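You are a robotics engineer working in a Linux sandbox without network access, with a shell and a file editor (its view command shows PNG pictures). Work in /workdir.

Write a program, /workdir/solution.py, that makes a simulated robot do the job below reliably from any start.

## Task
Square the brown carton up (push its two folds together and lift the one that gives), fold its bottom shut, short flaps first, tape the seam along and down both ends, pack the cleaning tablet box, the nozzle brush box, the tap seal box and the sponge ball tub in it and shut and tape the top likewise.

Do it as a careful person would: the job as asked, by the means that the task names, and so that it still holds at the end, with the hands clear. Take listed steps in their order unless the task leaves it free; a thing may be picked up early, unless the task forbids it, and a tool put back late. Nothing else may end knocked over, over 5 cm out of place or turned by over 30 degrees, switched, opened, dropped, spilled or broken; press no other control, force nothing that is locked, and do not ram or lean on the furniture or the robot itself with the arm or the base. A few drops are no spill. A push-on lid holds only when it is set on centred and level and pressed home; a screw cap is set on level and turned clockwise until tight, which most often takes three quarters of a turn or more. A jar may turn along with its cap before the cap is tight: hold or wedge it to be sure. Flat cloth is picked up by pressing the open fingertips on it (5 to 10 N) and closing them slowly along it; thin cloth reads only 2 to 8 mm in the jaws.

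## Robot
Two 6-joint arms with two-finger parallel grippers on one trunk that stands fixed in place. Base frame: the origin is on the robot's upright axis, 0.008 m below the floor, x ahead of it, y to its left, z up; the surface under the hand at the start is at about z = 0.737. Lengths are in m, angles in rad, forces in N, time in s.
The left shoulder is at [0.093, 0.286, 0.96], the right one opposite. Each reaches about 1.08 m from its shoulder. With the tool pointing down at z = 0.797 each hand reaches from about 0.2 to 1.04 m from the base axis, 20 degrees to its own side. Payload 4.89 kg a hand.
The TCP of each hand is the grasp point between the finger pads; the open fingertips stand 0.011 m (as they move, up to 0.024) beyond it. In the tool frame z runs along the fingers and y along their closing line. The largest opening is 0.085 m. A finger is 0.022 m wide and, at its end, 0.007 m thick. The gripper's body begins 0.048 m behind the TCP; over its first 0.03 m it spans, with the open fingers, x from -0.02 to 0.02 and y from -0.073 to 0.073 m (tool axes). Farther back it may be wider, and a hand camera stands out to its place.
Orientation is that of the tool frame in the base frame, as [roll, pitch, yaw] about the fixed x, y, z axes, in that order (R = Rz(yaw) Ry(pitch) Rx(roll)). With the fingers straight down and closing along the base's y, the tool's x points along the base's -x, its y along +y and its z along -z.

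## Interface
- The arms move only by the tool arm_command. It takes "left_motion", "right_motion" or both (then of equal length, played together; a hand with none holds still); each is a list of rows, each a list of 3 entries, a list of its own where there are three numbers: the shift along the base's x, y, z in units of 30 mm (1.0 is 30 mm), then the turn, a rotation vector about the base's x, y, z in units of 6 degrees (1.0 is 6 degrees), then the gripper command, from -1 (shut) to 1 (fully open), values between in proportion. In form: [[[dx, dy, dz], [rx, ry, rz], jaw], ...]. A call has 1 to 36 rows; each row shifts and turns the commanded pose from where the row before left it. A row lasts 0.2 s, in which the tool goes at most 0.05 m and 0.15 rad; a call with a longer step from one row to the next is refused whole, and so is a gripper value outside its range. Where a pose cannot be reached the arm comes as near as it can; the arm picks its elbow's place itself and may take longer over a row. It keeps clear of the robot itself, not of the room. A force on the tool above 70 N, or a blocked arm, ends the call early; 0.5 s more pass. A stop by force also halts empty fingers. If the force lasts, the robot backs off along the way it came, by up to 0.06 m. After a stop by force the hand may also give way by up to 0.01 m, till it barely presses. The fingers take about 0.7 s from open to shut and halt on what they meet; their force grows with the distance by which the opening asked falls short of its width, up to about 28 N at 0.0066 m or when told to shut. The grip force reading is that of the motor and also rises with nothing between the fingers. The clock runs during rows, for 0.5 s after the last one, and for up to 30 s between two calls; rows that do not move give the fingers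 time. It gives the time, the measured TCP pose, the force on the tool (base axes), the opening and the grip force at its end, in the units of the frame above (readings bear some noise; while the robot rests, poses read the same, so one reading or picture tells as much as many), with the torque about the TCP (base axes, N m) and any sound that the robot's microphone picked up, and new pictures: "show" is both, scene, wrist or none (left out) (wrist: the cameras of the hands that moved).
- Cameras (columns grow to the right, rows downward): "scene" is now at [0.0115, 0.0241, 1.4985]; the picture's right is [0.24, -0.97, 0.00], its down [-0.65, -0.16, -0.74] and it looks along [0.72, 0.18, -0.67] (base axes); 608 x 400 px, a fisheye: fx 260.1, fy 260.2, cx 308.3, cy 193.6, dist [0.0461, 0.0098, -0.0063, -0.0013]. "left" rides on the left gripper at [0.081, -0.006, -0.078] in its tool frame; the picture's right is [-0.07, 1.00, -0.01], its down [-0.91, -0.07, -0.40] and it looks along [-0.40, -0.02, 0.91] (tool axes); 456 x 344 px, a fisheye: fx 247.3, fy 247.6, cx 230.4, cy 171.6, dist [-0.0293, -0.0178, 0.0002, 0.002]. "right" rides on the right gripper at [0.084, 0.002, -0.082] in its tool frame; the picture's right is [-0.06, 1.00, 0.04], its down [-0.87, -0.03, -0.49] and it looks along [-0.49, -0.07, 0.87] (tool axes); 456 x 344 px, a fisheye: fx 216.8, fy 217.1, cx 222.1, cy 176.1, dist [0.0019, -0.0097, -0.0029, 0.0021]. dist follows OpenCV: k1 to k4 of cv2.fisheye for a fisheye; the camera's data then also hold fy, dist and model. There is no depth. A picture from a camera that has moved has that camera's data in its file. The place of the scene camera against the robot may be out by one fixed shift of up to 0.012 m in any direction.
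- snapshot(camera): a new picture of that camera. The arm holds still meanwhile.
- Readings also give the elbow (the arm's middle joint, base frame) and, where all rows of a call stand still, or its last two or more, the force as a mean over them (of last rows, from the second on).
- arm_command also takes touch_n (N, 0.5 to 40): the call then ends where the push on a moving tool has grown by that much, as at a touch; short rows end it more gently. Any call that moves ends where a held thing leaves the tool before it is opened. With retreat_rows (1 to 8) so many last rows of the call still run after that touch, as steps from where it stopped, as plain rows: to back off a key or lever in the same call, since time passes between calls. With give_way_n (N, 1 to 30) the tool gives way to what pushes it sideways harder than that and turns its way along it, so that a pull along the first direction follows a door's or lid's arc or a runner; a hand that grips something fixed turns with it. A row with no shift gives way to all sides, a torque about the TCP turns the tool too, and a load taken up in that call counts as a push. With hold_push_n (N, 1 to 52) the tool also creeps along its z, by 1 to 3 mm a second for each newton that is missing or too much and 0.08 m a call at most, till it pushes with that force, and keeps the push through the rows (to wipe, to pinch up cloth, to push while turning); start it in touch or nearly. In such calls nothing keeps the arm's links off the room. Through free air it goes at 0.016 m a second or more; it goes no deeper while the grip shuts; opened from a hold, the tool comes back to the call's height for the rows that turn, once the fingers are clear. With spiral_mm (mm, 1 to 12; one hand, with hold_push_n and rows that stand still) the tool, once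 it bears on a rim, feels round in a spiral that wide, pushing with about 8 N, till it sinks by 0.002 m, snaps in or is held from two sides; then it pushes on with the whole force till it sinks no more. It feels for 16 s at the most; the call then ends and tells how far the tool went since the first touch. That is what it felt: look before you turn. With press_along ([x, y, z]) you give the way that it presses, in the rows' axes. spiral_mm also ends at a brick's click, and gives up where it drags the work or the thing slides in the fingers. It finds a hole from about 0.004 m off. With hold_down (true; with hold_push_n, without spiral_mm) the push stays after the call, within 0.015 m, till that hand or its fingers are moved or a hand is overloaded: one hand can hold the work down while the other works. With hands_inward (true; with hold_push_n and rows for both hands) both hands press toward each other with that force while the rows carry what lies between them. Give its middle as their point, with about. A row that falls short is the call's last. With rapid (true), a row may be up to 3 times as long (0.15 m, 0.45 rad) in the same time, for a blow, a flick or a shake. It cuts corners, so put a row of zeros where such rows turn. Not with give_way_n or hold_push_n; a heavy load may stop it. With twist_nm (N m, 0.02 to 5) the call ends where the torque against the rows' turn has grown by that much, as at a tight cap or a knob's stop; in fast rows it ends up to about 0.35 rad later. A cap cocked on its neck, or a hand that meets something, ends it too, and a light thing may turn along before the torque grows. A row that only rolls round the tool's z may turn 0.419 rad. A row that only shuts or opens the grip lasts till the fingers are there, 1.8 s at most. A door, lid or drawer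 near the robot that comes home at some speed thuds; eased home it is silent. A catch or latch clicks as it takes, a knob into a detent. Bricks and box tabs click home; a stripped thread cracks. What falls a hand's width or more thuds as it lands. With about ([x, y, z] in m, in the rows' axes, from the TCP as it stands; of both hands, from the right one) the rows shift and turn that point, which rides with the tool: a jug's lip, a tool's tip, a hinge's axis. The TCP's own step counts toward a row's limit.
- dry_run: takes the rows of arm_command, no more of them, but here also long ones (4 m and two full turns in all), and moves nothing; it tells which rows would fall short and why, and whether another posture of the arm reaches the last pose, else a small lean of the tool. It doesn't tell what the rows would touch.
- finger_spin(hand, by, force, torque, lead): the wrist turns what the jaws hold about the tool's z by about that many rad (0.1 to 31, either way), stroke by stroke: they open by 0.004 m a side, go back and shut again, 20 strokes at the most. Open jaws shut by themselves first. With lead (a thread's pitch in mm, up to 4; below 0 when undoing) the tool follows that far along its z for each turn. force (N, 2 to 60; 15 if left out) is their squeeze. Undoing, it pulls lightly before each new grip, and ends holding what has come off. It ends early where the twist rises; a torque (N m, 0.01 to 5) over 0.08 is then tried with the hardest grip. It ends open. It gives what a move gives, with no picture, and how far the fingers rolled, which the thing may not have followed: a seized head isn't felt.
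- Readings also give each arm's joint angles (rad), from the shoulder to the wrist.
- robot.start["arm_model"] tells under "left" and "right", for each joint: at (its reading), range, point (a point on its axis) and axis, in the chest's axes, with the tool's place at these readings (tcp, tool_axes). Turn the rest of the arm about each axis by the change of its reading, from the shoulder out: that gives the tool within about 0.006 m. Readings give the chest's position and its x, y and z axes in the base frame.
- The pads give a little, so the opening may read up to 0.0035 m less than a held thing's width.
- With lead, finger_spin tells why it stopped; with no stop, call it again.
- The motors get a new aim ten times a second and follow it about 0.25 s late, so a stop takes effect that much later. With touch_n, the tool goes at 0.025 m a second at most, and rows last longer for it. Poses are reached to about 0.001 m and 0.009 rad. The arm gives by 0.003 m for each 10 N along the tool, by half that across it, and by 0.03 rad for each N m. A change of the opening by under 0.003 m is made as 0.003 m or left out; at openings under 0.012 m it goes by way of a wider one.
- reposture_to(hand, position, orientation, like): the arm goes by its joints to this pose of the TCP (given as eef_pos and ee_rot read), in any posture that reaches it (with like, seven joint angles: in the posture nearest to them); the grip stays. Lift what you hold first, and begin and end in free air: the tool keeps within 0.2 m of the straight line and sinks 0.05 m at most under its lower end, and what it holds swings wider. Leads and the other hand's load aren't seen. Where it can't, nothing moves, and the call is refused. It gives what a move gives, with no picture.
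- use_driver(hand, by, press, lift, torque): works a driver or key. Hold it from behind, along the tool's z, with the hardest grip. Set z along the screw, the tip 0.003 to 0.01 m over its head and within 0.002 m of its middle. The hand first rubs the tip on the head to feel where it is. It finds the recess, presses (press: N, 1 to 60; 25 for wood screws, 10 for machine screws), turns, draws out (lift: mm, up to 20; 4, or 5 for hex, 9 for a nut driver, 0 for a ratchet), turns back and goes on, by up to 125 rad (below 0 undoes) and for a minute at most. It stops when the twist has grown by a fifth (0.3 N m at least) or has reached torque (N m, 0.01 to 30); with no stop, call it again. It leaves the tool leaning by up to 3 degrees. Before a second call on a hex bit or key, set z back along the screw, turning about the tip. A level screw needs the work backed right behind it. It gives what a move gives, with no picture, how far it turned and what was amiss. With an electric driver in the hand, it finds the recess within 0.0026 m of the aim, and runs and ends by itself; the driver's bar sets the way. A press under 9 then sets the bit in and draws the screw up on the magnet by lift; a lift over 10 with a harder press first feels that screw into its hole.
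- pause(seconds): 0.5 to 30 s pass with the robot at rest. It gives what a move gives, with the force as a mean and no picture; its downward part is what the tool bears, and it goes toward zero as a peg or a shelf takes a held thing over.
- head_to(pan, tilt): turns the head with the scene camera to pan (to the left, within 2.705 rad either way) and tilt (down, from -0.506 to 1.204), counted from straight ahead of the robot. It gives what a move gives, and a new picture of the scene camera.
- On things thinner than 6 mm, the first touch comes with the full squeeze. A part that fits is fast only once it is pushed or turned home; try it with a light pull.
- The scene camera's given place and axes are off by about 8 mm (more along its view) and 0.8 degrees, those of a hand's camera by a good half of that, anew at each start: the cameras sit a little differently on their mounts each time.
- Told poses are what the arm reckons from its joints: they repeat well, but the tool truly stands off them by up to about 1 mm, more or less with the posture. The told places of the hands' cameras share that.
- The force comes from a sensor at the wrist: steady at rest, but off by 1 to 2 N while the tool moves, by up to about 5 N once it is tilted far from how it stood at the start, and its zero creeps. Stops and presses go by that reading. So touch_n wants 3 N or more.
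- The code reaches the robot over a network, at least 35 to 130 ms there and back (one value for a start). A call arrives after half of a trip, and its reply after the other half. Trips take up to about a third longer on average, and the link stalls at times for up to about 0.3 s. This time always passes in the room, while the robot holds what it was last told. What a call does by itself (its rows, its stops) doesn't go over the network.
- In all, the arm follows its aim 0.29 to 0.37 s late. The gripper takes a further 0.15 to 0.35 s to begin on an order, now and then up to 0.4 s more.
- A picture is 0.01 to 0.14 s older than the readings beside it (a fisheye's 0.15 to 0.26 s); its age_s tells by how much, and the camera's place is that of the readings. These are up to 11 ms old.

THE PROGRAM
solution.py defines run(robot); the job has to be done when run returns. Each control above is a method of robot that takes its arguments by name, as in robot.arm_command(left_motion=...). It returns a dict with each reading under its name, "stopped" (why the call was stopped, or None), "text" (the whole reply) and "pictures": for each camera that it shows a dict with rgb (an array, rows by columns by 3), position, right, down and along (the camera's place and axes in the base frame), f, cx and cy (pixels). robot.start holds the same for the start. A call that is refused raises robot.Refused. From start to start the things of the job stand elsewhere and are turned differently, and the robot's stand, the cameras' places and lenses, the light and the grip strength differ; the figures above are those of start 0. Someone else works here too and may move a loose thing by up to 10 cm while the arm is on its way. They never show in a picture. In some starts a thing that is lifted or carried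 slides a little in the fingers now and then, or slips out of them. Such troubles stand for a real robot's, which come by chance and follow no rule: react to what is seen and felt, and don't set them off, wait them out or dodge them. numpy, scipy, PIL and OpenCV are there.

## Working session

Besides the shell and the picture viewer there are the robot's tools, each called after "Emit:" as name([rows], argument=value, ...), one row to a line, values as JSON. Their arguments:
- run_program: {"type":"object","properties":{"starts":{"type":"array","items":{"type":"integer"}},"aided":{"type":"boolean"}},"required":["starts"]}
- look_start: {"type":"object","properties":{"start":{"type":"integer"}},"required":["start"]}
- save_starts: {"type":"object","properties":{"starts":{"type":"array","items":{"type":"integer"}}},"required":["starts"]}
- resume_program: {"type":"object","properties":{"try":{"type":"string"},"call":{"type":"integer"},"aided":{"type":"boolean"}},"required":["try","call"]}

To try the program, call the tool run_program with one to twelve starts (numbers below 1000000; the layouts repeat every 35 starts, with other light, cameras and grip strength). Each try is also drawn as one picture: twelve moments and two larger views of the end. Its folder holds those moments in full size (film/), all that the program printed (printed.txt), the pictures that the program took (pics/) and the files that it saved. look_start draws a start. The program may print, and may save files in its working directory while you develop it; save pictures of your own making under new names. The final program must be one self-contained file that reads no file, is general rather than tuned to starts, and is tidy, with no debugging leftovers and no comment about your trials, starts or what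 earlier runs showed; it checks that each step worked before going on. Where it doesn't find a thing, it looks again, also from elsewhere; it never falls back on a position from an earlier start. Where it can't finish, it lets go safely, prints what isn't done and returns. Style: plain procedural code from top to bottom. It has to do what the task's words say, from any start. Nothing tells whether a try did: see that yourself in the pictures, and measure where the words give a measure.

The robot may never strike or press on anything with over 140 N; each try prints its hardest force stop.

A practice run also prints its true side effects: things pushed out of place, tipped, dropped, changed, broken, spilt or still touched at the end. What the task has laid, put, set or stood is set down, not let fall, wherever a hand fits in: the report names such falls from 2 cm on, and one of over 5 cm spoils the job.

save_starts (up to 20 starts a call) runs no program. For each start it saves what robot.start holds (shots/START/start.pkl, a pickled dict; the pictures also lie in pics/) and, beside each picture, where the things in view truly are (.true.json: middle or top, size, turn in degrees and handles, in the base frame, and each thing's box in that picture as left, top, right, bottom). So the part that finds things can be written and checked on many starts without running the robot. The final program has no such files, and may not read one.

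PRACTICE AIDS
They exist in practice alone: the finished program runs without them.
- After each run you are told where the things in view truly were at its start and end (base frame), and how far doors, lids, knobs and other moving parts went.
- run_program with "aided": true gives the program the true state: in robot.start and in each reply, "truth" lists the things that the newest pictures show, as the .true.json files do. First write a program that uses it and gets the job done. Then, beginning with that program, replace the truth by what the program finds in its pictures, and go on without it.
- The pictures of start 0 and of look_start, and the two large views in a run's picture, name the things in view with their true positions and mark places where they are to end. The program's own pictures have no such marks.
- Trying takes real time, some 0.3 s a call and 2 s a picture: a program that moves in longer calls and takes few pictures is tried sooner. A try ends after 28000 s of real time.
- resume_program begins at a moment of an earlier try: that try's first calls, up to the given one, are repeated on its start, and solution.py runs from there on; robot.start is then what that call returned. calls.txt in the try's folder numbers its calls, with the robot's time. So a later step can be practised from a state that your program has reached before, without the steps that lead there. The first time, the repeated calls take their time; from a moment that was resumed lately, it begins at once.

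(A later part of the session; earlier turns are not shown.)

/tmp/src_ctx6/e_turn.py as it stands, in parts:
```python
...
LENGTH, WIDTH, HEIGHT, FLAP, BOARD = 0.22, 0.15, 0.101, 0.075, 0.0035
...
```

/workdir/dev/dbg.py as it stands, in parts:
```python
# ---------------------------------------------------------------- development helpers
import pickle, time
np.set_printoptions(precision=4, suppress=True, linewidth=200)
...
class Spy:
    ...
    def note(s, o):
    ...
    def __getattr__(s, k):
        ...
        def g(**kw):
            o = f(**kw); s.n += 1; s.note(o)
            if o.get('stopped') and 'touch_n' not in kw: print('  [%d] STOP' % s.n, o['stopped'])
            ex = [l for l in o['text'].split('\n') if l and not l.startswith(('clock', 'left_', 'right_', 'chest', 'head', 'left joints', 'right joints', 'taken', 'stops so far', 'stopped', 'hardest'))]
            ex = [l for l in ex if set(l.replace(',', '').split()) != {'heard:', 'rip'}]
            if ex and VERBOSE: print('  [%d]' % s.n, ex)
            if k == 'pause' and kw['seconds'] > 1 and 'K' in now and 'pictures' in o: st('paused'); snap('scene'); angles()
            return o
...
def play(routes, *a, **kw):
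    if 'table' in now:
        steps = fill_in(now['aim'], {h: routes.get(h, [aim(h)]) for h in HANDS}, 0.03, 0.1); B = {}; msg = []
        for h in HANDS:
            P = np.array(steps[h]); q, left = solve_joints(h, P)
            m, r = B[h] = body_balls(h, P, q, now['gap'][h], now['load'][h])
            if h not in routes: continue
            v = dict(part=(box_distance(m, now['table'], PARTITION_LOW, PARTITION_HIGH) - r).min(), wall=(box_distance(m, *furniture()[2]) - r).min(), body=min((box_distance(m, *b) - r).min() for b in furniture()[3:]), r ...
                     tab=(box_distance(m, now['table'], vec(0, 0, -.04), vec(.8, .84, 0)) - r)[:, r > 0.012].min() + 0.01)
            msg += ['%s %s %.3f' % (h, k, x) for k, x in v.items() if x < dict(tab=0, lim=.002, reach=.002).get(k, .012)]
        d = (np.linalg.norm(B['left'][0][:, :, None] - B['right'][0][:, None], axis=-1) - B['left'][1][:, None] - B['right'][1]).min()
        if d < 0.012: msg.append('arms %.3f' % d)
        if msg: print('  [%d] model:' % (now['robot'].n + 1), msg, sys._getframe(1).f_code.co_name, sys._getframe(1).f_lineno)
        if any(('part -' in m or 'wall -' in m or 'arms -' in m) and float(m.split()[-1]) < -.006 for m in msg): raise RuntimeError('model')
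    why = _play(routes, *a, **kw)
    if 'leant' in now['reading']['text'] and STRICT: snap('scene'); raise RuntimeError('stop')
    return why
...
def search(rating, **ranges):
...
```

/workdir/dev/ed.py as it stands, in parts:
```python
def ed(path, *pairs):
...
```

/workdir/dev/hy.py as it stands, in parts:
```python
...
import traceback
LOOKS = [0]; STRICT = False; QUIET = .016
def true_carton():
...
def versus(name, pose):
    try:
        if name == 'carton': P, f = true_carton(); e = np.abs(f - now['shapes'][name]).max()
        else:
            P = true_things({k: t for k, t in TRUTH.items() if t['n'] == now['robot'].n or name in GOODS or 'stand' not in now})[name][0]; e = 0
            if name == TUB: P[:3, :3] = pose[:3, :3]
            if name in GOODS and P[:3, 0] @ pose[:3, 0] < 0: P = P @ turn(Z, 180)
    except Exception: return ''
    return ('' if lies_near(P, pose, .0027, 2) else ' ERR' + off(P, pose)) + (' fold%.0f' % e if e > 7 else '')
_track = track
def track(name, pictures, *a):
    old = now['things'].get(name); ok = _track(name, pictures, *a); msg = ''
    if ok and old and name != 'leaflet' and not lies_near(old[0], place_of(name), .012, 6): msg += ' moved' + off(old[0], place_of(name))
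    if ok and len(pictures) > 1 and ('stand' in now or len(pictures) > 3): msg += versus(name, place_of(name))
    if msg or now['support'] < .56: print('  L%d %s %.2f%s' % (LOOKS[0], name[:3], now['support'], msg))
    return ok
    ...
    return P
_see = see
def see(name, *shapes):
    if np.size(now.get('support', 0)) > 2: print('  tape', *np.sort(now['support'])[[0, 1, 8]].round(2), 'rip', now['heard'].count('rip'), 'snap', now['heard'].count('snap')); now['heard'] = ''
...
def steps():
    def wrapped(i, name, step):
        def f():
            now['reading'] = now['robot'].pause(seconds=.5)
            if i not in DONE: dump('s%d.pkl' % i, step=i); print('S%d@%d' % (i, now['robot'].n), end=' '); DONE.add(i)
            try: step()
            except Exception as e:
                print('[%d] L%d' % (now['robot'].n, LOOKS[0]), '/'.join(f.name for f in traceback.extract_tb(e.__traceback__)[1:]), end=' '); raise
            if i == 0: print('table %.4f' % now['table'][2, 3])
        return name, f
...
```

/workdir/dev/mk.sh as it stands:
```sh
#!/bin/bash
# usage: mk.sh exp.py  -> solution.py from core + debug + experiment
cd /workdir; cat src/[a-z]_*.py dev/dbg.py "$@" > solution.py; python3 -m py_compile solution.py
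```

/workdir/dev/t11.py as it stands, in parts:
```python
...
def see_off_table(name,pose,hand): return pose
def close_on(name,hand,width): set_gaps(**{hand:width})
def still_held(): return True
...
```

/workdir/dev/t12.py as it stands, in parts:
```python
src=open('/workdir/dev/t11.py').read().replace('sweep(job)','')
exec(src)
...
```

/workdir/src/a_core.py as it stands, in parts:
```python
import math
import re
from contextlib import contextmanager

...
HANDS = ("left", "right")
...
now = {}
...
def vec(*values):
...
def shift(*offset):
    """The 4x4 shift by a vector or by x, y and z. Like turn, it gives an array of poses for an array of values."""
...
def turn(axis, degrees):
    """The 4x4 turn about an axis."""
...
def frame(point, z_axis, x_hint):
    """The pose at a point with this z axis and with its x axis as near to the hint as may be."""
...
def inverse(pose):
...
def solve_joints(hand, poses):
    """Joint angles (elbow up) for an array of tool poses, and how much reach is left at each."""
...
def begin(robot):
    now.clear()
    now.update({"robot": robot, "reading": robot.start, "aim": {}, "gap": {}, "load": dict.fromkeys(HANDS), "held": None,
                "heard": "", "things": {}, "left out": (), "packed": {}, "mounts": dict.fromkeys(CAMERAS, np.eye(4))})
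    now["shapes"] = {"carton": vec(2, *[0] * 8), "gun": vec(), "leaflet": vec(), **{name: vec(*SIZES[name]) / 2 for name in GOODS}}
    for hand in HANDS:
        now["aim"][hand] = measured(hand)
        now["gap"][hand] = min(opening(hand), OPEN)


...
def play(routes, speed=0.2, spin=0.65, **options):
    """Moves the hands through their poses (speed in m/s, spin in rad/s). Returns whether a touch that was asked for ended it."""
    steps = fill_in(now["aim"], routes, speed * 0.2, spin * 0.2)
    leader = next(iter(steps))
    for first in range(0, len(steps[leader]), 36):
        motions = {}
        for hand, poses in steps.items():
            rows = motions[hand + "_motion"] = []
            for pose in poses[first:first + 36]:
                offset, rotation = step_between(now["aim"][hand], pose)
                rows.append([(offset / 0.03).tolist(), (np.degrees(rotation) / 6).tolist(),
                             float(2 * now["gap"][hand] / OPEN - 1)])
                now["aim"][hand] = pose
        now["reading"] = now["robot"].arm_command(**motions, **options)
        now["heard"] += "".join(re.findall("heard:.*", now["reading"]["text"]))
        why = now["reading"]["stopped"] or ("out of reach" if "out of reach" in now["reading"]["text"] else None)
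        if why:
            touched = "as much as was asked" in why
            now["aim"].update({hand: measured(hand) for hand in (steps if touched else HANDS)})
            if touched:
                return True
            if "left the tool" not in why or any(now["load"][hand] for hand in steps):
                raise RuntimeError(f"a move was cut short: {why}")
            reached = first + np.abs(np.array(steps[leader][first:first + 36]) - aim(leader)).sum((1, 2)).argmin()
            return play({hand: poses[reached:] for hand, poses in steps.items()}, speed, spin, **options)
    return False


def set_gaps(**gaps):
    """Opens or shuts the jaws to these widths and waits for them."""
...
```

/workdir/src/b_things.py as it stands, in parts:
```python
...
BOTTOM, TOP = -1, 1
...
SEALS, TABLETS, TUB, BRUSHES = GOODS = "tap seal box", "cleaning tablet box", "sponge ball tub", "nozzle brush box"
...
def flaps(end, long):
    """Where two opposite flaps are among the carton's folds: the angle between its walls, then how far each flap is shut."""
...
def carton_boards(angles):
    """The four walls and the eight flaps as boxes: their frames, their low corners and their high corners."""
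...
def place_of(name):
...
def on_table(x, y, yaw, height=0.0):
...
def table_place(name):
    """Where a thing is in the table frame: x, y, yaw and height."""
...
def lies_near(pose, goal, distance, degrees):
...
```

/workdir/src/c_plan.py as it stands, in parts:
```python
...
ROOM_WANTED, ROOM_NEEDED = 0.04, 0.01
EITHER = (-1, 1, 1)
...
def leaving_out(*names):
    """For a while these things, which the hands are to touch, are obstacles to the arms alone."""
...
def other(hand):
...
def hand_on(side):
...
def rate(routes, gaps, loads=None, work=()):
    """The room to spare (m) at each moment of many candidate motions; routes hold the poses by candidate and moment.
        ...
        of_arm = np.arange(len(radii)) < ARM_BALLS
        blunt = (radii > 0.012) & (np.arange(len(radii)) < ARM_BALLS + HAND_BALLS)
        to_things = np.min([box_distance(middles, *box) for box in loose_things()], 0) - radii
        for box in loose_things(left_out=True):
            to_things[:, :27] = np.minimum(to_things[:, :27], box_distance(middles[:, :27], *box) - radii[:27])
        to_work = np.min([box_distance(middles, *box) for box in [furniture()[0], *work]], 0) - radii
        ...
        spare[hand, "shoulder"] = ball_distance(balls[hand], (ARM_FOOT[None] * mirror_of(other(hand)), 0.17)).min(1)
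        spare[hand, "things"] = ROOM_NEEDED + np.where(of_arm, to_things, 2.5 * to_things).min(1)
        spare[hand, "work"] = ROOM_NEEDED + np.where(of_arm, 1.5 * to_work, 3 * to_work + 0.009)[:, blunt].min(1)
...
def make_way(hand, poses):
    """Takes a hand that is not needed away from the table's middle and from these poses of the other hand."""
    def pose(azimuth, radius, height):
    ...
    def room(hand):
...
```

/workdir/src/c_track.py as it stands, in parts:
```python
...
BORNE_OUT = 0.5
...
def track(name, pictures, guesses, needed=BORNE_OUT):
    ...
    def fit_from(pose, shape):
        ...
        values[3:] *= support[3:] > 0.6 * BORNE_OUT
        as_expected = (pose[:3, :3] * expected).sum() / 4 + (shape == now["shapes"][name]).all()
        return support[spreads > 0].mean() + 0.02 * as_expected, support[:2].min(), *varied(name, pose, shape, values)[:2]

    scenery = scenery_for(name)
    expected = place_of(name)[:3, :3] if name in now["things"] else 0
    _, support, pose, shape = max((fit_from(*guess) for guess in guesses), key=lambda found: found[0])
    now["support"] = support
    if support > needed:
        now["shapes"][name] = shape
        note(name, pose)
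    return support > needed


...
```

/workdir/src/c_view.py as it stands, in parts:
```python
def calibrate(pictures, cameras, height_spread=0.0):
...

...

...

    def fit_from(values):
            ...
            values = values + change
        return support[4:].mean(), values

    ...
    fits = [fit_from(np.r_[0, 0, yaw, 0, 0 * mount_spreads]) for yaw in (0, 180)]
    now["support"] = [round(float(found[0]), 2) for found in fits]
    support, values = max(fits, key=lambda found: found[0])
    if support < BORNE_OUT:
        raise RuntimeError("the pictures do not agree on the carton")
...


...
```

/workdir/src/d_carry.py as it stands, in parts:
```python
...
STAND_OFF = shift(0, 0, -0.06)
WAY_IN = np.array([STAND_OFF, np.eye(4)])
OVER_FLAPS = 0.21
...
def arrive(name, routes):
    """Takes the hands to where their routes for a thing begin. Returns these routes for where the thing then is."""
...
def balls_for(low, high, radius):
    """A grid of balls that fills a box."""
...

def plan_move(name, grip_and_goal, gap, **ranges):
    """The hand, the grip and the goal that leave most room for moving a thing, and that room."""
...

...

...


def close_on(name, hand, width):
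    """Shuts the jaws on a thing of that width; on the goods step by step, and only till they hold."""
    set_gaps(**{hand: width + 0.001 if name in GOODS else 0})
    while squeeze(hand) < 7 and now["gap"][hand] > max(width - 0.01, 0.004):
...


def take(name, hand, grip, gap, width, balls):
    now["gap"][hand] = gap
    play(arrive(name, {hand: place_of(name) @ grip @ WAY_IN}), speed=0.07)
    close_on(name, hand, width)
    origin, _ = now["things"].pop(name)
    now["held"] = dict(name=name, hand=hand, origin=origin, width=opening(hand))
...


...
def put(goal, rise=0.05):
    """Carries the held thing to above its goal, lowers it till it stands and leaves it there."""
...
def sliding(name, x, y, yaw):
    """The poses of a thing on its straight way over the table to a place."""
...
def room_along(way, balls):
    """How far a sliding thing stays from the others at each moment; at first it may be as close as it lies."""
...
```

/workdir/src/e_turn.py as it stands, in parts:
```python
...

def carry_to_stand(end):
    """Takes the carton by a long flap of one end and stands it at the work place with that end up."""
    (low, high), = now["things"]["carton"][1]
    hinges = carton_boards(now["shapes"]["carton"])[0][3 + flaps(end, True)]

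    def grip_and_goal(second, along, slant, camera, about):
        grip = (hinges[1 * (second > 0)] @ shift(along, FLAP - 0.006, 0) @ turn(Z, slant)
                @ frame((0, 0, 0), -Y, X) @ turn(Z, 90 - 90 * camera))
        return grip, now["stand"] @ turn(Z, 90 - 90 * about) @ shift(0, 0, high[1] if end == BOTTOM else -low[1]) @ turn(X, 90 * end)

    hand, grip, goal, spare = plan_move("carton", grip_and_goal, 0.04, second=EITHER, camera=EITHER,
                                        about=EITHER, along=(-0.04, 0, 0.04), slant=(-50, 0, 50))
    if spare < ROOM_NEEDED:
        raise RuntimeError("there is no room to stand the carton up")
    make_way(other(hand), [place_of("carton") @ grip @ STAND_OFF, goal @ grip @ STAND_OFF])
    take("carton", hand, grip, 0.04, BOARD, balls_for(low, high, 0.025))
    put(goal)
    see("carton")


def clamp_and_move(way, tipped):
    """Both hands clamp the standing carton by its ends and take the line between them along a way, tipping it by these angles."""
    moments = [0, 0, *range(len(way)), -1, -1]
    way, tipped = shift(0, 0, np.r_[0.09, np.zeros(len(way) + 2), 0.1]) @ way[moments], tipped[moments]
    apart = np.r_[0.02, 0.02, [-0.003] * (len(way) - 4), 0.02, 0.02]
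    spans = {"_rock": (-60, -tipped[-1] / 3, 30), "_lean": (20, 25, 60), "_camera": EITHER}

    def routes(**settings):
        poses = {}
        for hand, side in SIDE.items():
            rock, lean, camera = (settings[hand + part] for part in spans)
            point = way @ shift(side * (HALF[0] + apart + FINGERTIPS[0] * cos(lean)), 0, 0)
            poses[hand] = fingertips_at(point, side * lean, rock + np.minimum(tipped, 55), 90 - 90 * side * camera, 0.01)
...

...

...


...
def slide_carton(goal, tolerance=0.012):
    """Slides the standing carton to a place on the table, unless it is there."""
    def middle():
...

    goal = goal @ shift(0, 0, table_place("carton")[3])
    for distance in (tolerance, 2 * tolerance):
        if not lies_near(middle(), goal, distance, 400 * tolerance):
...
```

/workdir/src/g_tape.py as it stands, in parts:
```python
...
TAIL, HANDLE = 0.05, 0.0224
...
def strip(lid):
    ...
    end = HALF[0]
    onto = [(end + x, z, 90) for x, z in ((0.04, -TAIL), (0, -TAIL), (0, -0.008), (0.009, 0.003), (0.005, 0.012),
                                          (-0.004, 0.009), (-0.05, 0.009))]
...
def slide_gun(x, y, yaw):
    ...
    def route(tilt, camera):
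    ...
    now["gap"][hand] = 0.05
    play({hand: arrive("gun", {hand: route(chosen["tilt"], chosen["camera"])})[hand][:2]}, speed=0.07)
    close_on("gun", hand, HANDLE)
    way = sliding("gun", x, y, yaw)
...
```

Emit:
resume_program(try="081_start22", call=208, aided=true)

```text
start 22: the program crashed; ended at 582 s after 73 calls; force stops 0; side effects: parcel front bottom is still touched; parcel gun is still touched; picture: runs/084_start22/film.png
truly, at the start (base frame, m): brown carton middle [0.558, -0.098, 0.73], turned -117.0 degrees; cleaning tablet box middle [0.842, 0.036, 0.745], turned 64.0 degrees; brown carton inside top [0.518, -0.078, 0.807], turned -117.0 degrees; nozzle brush box middle [0.618, 0.096, 0.742], turned 154.0 degrees; tap seal box middle [0.765, 0.122, 0.742], turned 70.0 degrees; sponge ball tub middle [0.654, 0.258, 0.745], turned -111.0 degrees; brown carton back top flap middle [0.569, -0.272, 0.739], turned to 0.0 degrees (shut 90.0, open 0.0); brown carton front top flap middle [0.637, -0.138, 0.73], turned to 0.0 degrees (shut 90.0, open 0.0); brown carton left top flap middle [0.65, -0.105, 0.737], turned to 0.0 degrees (shut 90.0, open 0.0); brown carton back wall middle [0.49, -0.232, 0.739], turned to 178.0 degrees (shut 90.0, open 0.0); brown carton left wall middle [0.574, -0.067, 0.737], turned to 2.0 degrees (shut 90.0, open 0.0); brown carton back bottom flap middle [0.411, -0.192, 0.739], turned to 0.0 degrees (shut 90.0, open 0.0); brown carton front bottom flap middle [0.479, -0.058, 0.73], turned to 0.0 degrees (shut 90.0, open 0.0); brown carton left bottom flap middle [0.498, -0.028, 0.737], turned to 0.0 degrees (shut 90.0, open 0.0); carton leaflet middle [0.908, -0.309, 0.861], turned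 -123.0 degrees; red tape gun middle [0.48, -0.425, 0.757], turned -30.0 degrees
truly, at the end (base frame, m): brown carton middle [0.471, -0.271, 0.855], turned 4.0 degrees; cleaning tablet box middle [0.842, 0.036, 0.745], turned 64.0 degrees; brown carton inside top [0.465, -0.195, 0.899], turned 4.0 degrees; nozzle brush box middle [0.618, 0.096, 0.742], turned 154.0 degrees; tap seal box middle [0.765, 0.122, 0.742], turned 70.0 degrees; brown carton front bottom flap middle [0.468, -0.233, 0.905], turned to 90.3 degrees (shut 90.0, open 0.0); red tape gun middle [0.691, -0.177, 1.0], turned -176.0 degrees; brown carton left bottom flap middle [0.393, -0.2, 0.901], turned to 90.1 degrees (shut 90.0, open 0.0); brown carton right bottom flap middle [0.54, -0.188, 0.901], turned to 90.3 degrees (shut 90.0, open 0.0); brown carton back bottom flap middle [0.464, -0.156, 0.905], turned to 90.2 degrees (shut 90.0, open 0.0); brown carton left wall middle [0.355, -0.203, 0.855], turned to 89.2 degrees (shut 90.0, open 0.0); brown carton right wall middle [0.578, -0.186, 0.855], turned to 89.2 degrees (shut 90.0, open 0.0); brown carton back wall middle [0.461, -0.118, 0.855], turned to 90.8 degrees (shut 90.0, open 0.0); brown carton front top flap middle [0.471, -0.271, 0.766], turned to 0.8 degrees (shut 90.0, open 0.0); brown carton left top flap middle [0.355, -0.203, 0.77], turned to -0.0 degrees (shut 90.0, open 0.0); brown carton right top flap middle [0.578, -0.186, 0.77], turned to -0.0 degrees (shut 90.0, open 0.0)
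truly, parts that move: brown carton back top flap turns from 90 (shut) to 0 (open) degrees: 0 at the start, 0 to 0.4 on the way, 0.4 at the end; brown carton front top flap turns from 90 (shut) to 0 (open) degrees: 0 at the start, 0 to 0.8 on the way, 0.8 at the end; brown carton left top flap turns from 90 (shut) to 0 (open) degrees: 0 at the start, 0 to 0 on the way, -0 at the end; brown carton back wall turns from 90 (shut) to 0 (open) degrees: 178 at the start, 90.8 to 178 on the way, 90.8 at the end; brown carton left wall turns from 90 (shut) to 0 (open) degrees: 2 at the start, 2 to 89.2 on the way, 89.2 at the end; brown carton back bottom flap turns from 90 (shut) to 0 (open) degrees: 0 at the start, 0 to 90.3 on the way, 90.2 at the end; brown carton front bottom flap turns from 90 (shut) to 0 (open) degrees: 0 at the start, 0 to 90.3 on the way, 90.3 at the end; brown carton left bottom flap turns from 90 (shut) to 0 (open) degrees: 0 at the start, 0 to 90.1 on the way, 90.1 at the end
  0. 14.]  rip
  [27] STOP stopped in row 4 (right hand): the held thing left the tool; the commanded pose is now the measured one
 roller [17.  0. 11.] F [ 1.1 -0.2  8.6] gun [ 1. -0. -1.] car [ -0.   0. -54.] R [ 4. -0. 19.]  rip
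 roller [-21.   1.  10.] F [1.6 0.3 8. ] gun [ 1. -0. -1.] car [ -0.   0. -54.] R [ 4. -0. 19.]  rip
 roller [-61.   1.  10.] F [0.6 1.1 7.6] gun [ 1. -0. -0.] car [ -1.   0. -54.] R [ 4. -0. 20.]  rip, rip
 roller [-108.    1.    9.] F [1.  2.1 3.2] gun [0. 0. 0.] car [ -1.   0. -54.] R [ 4. -0. 19.]  rip
 roller [-118.    0.    7.] F [1.6 1.9 0.2] gun [1. 1. 0.] car [ -1.   0. -54.] R [ 4. -0. 20.] 
 roller [-127.    1.    6.] F [0.9 1.9 0.4] gun [ 1. -0.  0.] car [ -1.   0. -54.] R [ 4. -0. 20.] 
  [49] model: ['left reach 0.001'] slow 2073
 roller [-133.    1.   -3.] F [0.9 1.9 0.6] gun [ 1.  0. -0.] car [ -1.   0. -54.] R [ 4. -0. 20.] 
 roller [-127.    1.   -5.] F [-4.4  1.8  2.2] gun [ 1.  0. -0.] car [ -1.   0. -54.] R [ 5.  0. 20.]  rip
  [55] model: ['left reach 0.001'] slow 2073
 roller [-132.    1.   -3.] F [1.4 1.8 0.6] gun [-0. -1. -1.] car [ -1.   0. -54.] R [ 4. -0. 20.] 
 roller [-133.    1.  -15.] F [0.8 1.8 0.2] gun [ 0.  0. -1.] car [ -1.   0. -54.] R [ 4. -0. 20.] 
 roller [-128.    1.  -17.] F [-6.4  2.7  1.9] gun [ 0. -1. -1.] car [ -1.   0. -54.] R [ 5. -0. 20.] 
 roller [-128.    1.  -52.] F [-6.8  1.8  2.7] gun [ 0. -1. -1.] car [ -1.   0. -54.] R [ 5.  0. 20.]  rip
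 roller [-130.    2.  -52.] F [-7.1  2.2  0.1] gun [ 0. -1. -1.] car [ -0.   0. -54.] R [ 4. -0. 20.]  snap
 roller [-154.   -0.  -41.] F [0.8 1.  0.7] gun [-0. -1. -1.] car [ -0.   0. -54.] R [ 4. -1. 20.] 
  [73] model: ['left wall 0.010', 'left reach -0.013', 'left lim -0.004'] slow 2073
Traceback (most recent call last):
  File "solution.py", line 2087, in run
    slow([roller_at(lid, -.16, -.04, 42) @ grip], speed=.05)
    ~~~~^^^^^^^^^^^^^^^^^^^^^^^^^^^^^^^^^^^^^^^^^^^^^^^^^^^^
  File "solution.py", line 2073, in slow
    for P in R: play({"left": [P]}, **k); lg('')
                ~~~~^^^^^^^^^^^^^^^^^^^^
  File "solution.py", line 1918, in play
    why = _play(routes, *a, **kw)
  File "solution.py", line 254, in play
    raise RuntimeError(f"a move was cut short: {why}")
RuntimeError: a move was cut short: out of reach
```

```bash
cd /workdir && head -6 runs/084*/printed.txt | cut -c1-150
```

```text
  plan run  0.014@10/18 ahead=-0.05 ahead=-18 ahead=-0.69 aside=0.00 aside=2 aside=30 aside=76 | 1l.reach=0.014@7
0.0032 roller [122.   1. -52.] F [7.1 0.5 0.5] gun [ 1. -1. -0.] car [ -0.   0. -54.] R [-1.  0. 14.]  rip
 roller [122.   0. -31.] F [ 7.   0.1 -0.9] gun [ 1. -0.  0.] car [ -0.   0. -54.] R [-2.  0. 14.]  rip
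 roller [121.   1. -10.] F [ 6.3  0.5 -1.4] gun [ 1. -1. -0.] car [ -1.   0. -54.] R [-2.  0. 14.]  rip
0.0009 roller [109.   1.  10.] F [2.4 0.7 5.8] gun [ 1.  0. -1.] car [ -0.   0. -54.] R [-1.  0. 14.]  rip
 roller [60.  0. 11.] F [2.  0.3 8.7] gun [ 1. -0.  0.] car [ -0.   0. -54.] R [-1.  0. 14.]  rip
```

```bash
cd /workdir && export OMP_NUM_THREADS=1 OPENBLAS_NUM_THREADS=1 && python3 - <<'E'
import sys; sys.path.insert(0,'dev')
from ed import ed
ed('src/g_tape.py','(0, -TAIL), (0, -0.008)','(-0.002, -TAIL), (-0.002, -0.008)',
'''    play({hand: arrive("gun", {hand: route(chosen["tilt"], chosen["camera"])})[hand][:2]}, speed=0.07)
    close_on("gun", hand, HANDLE)''','''    close_on("gun", hand, route(chosen["tilt"], chosen["camera"]), HANDLE)''')
ed('src/c_plan.py','np.where(of_arm, to_things, 2.5 * to_things)','np.where(of_arm, to_things - 0.005, 2.5 * to_things)')
ed('src/d_carry.py',
('def plan_move','def close_on'),'''def rate_move(side, origin, grip, goal, gap):
    """Rates taking a thing with one hand, the left or the right one by the sign of side, and putting it down."""
    def rate_hand(hand):
        swing = np.linalg.norm(solve_joints(hand, taking[:, 0])[0] - solve_joints(hand, putting[:, 0])[0], axis=1, keepdims=True)
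        with leaving_out("carton"):
            at_goal = rate({hand: putting}, {hand: gap})
        return np.hstack([rate({hand: taking}, {hand: gap}), at_goal, 0.05 - 0.005 * swing])

    taking, putting = origin @ grip @ WAY_IN, goal @ grip @ WAY_IN[[0, 1, 1]]
    putting[:, 2, 2, 3] = np.maximum(putting[:, 2, 2, 3], now["table"][2, 3] + OVER_FLAPS + 0.025)
    return np.where(side < 0, *map(rate_hand, HANDS))


def plan_move(name, grip_and_goal, gap, **ranges):
    """The hand, the grip and the goal that leave most room for moving a thing, and that room."""
    with leaving_out(name):
        chosen, spare = search(lambda side, **settings: rate_move(side, place_of(name), *grip_and_goal(**settings), gap),
                               side=EITHER, **ranges)
    return hand_on(chosen.pop("side")), *grip_and_goal(**chosen), spare


''',
'''def close_on(name, hand, width):
    """Shuts the jaws on a thing of that width; on the goods step by step, and only till they hold."""
''','''def close_on(name, hand, route, width):
    """Goes round a thing of that width and shuts the jaws; on the goods step by step, and only till they hold."""
    if play({hand: arrive(name, {hand: route})[hand][:2]}, speed=0.07, touch_n=8):
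        raise RuntimeError(f"the {hand} hand has met something on its way to the {name}")
''',
'''    play(arrive(name, {hand: place_of(name) @ grip @ WAY_IN}), speed=0.07)
    close_on(name, hand, width)
''','''    close_on(name, hand, place_of(name) @ grip @ WAY_IN, width)
''')
ed('src/e_turn.py',
('def carry_to_stand','def clamp_and_move'),'''def carry_to_stand(end):
    """Takes the carton by a long flap of one end and stands it at the work place with that end up."""
    (low, high), = now["things"]["carton"][1]
    hinges, balls = carton_boards(now["shapes"]["carton"])[0][3 + flaps(end, True)], balls_for(low, high, 0.025)
    ranges = dict(second=EITHER, camera=EITHER, about=EITHER, along=(-0.04, 0, 0.04), slant=(-50, 0, 50))

    def grip_and_goal(second, along, slant, camera, about):
        grip = (hinges[1 * (second > 0)] @ shift(along, FLAP - 0.006, 0) @ turn(Z, slant)
                @ frame((0, 0, 0), -Y, X) @ turn(Z, 90 - 90 * camera))
        return grip, now["stand"] @ turn(Z, 90 - 90 * about) @ shift(0, 0, high[1] if end == BOTTOM else -low[1]) @ turn(X, 90 * end)

    def rate_place(x, y, yaw, side, **settings):
        way = sliding("carton", x, y, yaw)
        way = way @ inverse(way[:, :1]) @ place_of("carton")
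        return np.hstack([rate_move(side, way[:, -1:], *grip_and_goal(**settings), 0.04), room_along(way, balls)])

    hand, grip, goal, spare = plan_move("carton", grip_and_goal, 0.04, **ranges)
    if spare < ROOM_NEEDED:
        x, y, yaw, _ = table_place("carton")
        with leaving_out("carton"):
            handy, _ = search(rate_place, x=(0.1, x, 0.3), y=(0.3, y, 0.52), yaw=yaw + vec(-40, 0, 40), side=EITHER, **ranges)
        slide_carton(on_table(handy["x"], handy["y"], handy["yaw"]), 0.02)
        hand, grip, goal, spare = plan_move("carton", grip_and_goal, 0.04, **ranges)
    if spare < ROOM_NEEDED:
        raise RuntimeError("there is no room to stand the carton up")
    make_way(other(hand), [place_of("carton") @ grip @ STAND_OFF, goal @ grip @ STAND_OFF])
    take("carton", hand, grip, 0.04, BOARD, balls)
    put(goal)
    see("carton")


''',
'"""Both hands clamp the standing carton by','"""Both hands clamp the carton by',
'"""Slides the standing carton to','"""Slides the squared carton to',
'''    goal = goal @ shift(0, 0, table_place("carton")[3])
''','''    goal = goal @ shift(0, 0, table_place("carton")[3]) @ turn(Z, 180 * (goal[:3, 0] @ middle()[:3, 0] < 0))
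''')
ed('src/c_track.py',
'''        return support[4:].mean(), values''','''        return support[4:].mean(), support[4:].reshape(-1, 6).mean(1).min(), values''',
'''    now["support"] = [round(float(found[0]), 2) for found in fits]
    support, values = max(fits, key=lambda found: found[0])
    if support < BORNE_OUT:''','''    now["support"] = [np.round(found[:2], 2) for found in fits]
    _, weakest, values = max(fits, key=lambda found: found[0])
    if weakest < BORNE_OUT:''',
'''        as_expected = (pose[:3, :3] * expected).sum() / 4''','''        as_expected = (pose * expected)[:3, :3].sum() / 4''',
'''    expected = place_of(name)[:3, :3] if name in now["things"] else 0
''','''    expected = place_of(name) if name in now["things"] else np.eye(4)
''',
'''    if support > needed:
        now["shapes"][name] = shape
        note(name, pose)
    return support > needed''','''    seen = support > needed * (0.7 if lies_near(pose, expected, 0.006, 2) else 1)
    if seen:
        now["shapes"][name] = shape
        note(name, pose)
    return seen''')
ed('src/a_core.py','''        now["heard"] += "".join(re.findall("heard:.*", now["reading"]["text"]))
''','','"heard": "", ','','import re\n','')
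ed('dev/dbg.py','import pickle, time','import pickle, time, re',"o = f(**kw); s.n += 1; s.note(o)","o = f(**kw); s.n += 1; s.note(o); now['heard'] = now.get('heard', '') + ''.join(re.findall('heard:.*', o['text']))",
"and 'touch_n' not in kw: print(","and 'touch_n' not in kw and 'left the tool' not in o['stopped']: print(","!= {'heard:', 'rip'}]","not in ({'heard:', 'rip'}, {'heard:', 'snap'})]",
".get(k, .012)]",".get(k, .008)]","dict(tab=0, lim=.002, reach=.002)","dict(tab=0, lim=0, reach=0)")
ed('dev/t11.py','def close_on(name,hand,width): set_gaps(**{hand:width})','def close_on(name,hand,route,width): play({hand: arrive(name, {hand: route})[hand][:2]}); set_gaps(**{hand:width})')
ed('dev/hy.py',"            if name == TUB: P","            if name == TUB or name == 'gun' and now['held']: P","lies_near(P, pose, .0027, 2)","lies_near(P, pose, .004, 2.5)",
"if i == 0: print('table %.4f' % now['table'][2, 3])","if i == 0: print('table %.4f' % now['table'][2, 3], end=' ')",
"_see = see\n","""_cal = calibrate
def calibrate(*a):
    try: _cal(*a)
    finally:
        s = sorted(map(tuple, now['support']))
        if s[1][1] < .62 or s[1][0] - s[0][0] < .08: print('cal', *now['support'], end=' ')
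_see = see
""","now['support'] < .56","now['support'] < .5","QUIET = .016","QUIET = .0125")
E
(Q=.02 N=8 python3 dev/t11.py 10 34 2>&1 | cut -c1-200); dev/st.sh 081 s6 && dev/mk.sh dev/hy.py dev/state.py
```

```text
multiprocessing.pool.RemoteTraceback: 
"""
Traceback (most recent call last):
  File "<string>", line 29, in _job
  File "/workdir/dev/t11.py", line 27, in job
    for name,step in steps()[:int(os.environ.get('N',99))]: step()
                                                            ~~~~^^
  File "/workdir/src/z_run.py", line 24, in <lambda>
    ("laying the tape gun ready", lambda: slide_gun(*now["gun's rest"])),
                                          ~~~~~~~~~^^^^^^^^^^^^^^^^^^^^
  File "/workdir/src/g_tape.py", line 86, in slide_gun
    close_on("gun", hand, route(chosen["tilt"], chosen["camera"]), HANDLE)
    ~~~~~~~~^^^^^^^^^^^^^^^^^^^^^^^^^^^^^^^^^^^^^^^^^^^^^^^^^^^^^^^^^^^^^^
TypeError: close_on() takes 3 positional arguments but 4 were given
"""

The above exception was the direct cause of the following exception:

Traceback (most recent call last):
  File "/workdir/dev/t11.py", line 28, in <module>
    sweep(job)
    ~~~~~^^^^^
  File "<string>", line 35, in sweep
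TypeError: close_on() takes 3 positional arguments but 4 were given
runs/081_start22 177 425.6 s pause
Traceback (most recent call last):
  File "<stdin>", line 79, in <module>
  File "/workdir/dev/ed.py", line 7, in ed
    assert a in s, a
           ^^^^^^
AssertionError:         return support[4:].mean(), values
```

```bash
cd /workdir && export OMP_NUM_THREADS=1 OPENBLAS_NUM_THREADS=1 && python3 - <<'E'
import sys; sys.path.insert(0,'dev')
from ed import ed
ed('src/c_view.py',
'''        return support[4:].mean(), values''','''        return support[4:].mean(), support[4:].reshape(-1, 6).mean(1).min(), values''',
'''    now["support"] = [round(float(found[0]), 2) for found in fits]
    support, values = max(fits, key=lambda found: found[0])
    if support < BORNE_OUT:''','''    now["support"] = [np.round(found[:2], 2) for found in fits]
    _, weakest, values = max(fits, key=lambda found: found[0])
    if weakest < BORNE_OUT:''')
ed('src/c_track.py',
'''        as_expected = (pose[:3, :3] * expected).sum() / 4''','''        as_expected = (pose * expected)[:3, :3].sum() / 4''',
'''    expected = place_of(name)[:3, :3] if name in now["things"] else 0
''','''    expected = place_of(name) if name in now["things"] else np.eye(4)
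''',
'''    if support > needed:
        now["shapes"][name] = shape
        note(name, pose)
    return support > needed''','''    seen = support > needed * (0.7 if lies_near(pose, expected, 0.006, 2) else 1)
    if seen:
        now["shapes"][name] = shape
        note(name, pose)
    return seen''')
ed('src/a_core.py','''        now["heard"] += "".join(re.findall("heard:.*", now["reading"]["text"]))
''','','"heard": "", ','','import re\n','')
ed('dev/dbg.py','import pickle, time','import pickle, time, re',"o = f(**kw); s.n += 1; s.note(o)","o = f(**kw); s.n += 1; s.note(o); now['heard'] = now.get('heard', '') + ''.join(re.findall('heard:.*', o['text']))",
"and 'touch_n' not in kw: print(","and 'touch_n' not in kw and 'left the tool' not in o['stopped']: print(","!= {'heard:', 'rip'}]","not in ({'heard:', 'rip'}, {'heard:', 'snap'})]",
".get(k, .012)]",".get(k, .008)]","dict(tab=0, lim=.002, reach=.002)","dict(tab=0, lim=0, reach=0)")
ed('dev/t11.py','def close_on(name,hand,width): set_gaps(**{hand:width})','def close_on(name,hand,route,width): play({hand: arrive(name, {hand: route})[hand][:2]}); set_gaps(**{hand:width})')
ed('dev/hy.py',"            if name == TUB: P","            if name == TUB or name == 'gun' and now['held']: P","lies_near(P, pose, .0027, 2)","lies_near(P, pose, .004, 2.5)",
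"if i == 0: print('table %.4f' % now['table'][2, 3])","if i == 0: print('table %.4f' % now['table'][2, 3], end=' ')",
"_see = see\n","""_cal = calibrate
def calibrate(*a):
    try: _cal(*a)
    finally:
        s = sorted(map(tuple, now['support'])); now['support'] = 0
        if s[1][1] < .62 or s[1][0] - s[0][0] < .08: print('cal', *np.ravel(s), end=' ')
_see = see
""","now['support'] < .56","now['support'] < .5","QUIET = .016","QUIET = .0125")
E
(Q=.02 N=8 python3 dev/t11.py 10 34 2>&1 | cut -c1-200); dev/st.sh 081 s6 && dev/mk.sh dev/hy.py dev/state.py
```

```text
10 40 40 33 40 33 40 33 40 40 39 40 40 40 40 40 40 -4 38 40 38 40 40 40 33 40 39 40 39 28 38 40 40 40 39 40 (33s)
  plan carry_to_stand  -0.005@0/6 side=-1 secon=1 camer=1 about=-1 along=0.04 slant=-50 | 1l.room=-0.005@0
34 40 40 33 40 33 40 33 40 40 39 40 40 40 6 40 40 40 40 40 6 38 40 38 40 40 40 33 40 39 40 40 40 40 40 40 40 40 38 40 (35s)
  plan plan  0.007@11/14 twist=-1 camer=1 sway=9 | 0l.room=0.007@11
  plan carry_to_stand  0.006@0/6 side=1 secon=1 camer=1 about=1 along=0.03 slant=49 | 1l.joints=0.007@0 3r.things=0.006@0
runs/081_start22 177 425.6 s pause
```

```bash
cd /workdir && dev/mk.sh dev/hy.py
```

```text
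(no output)
```

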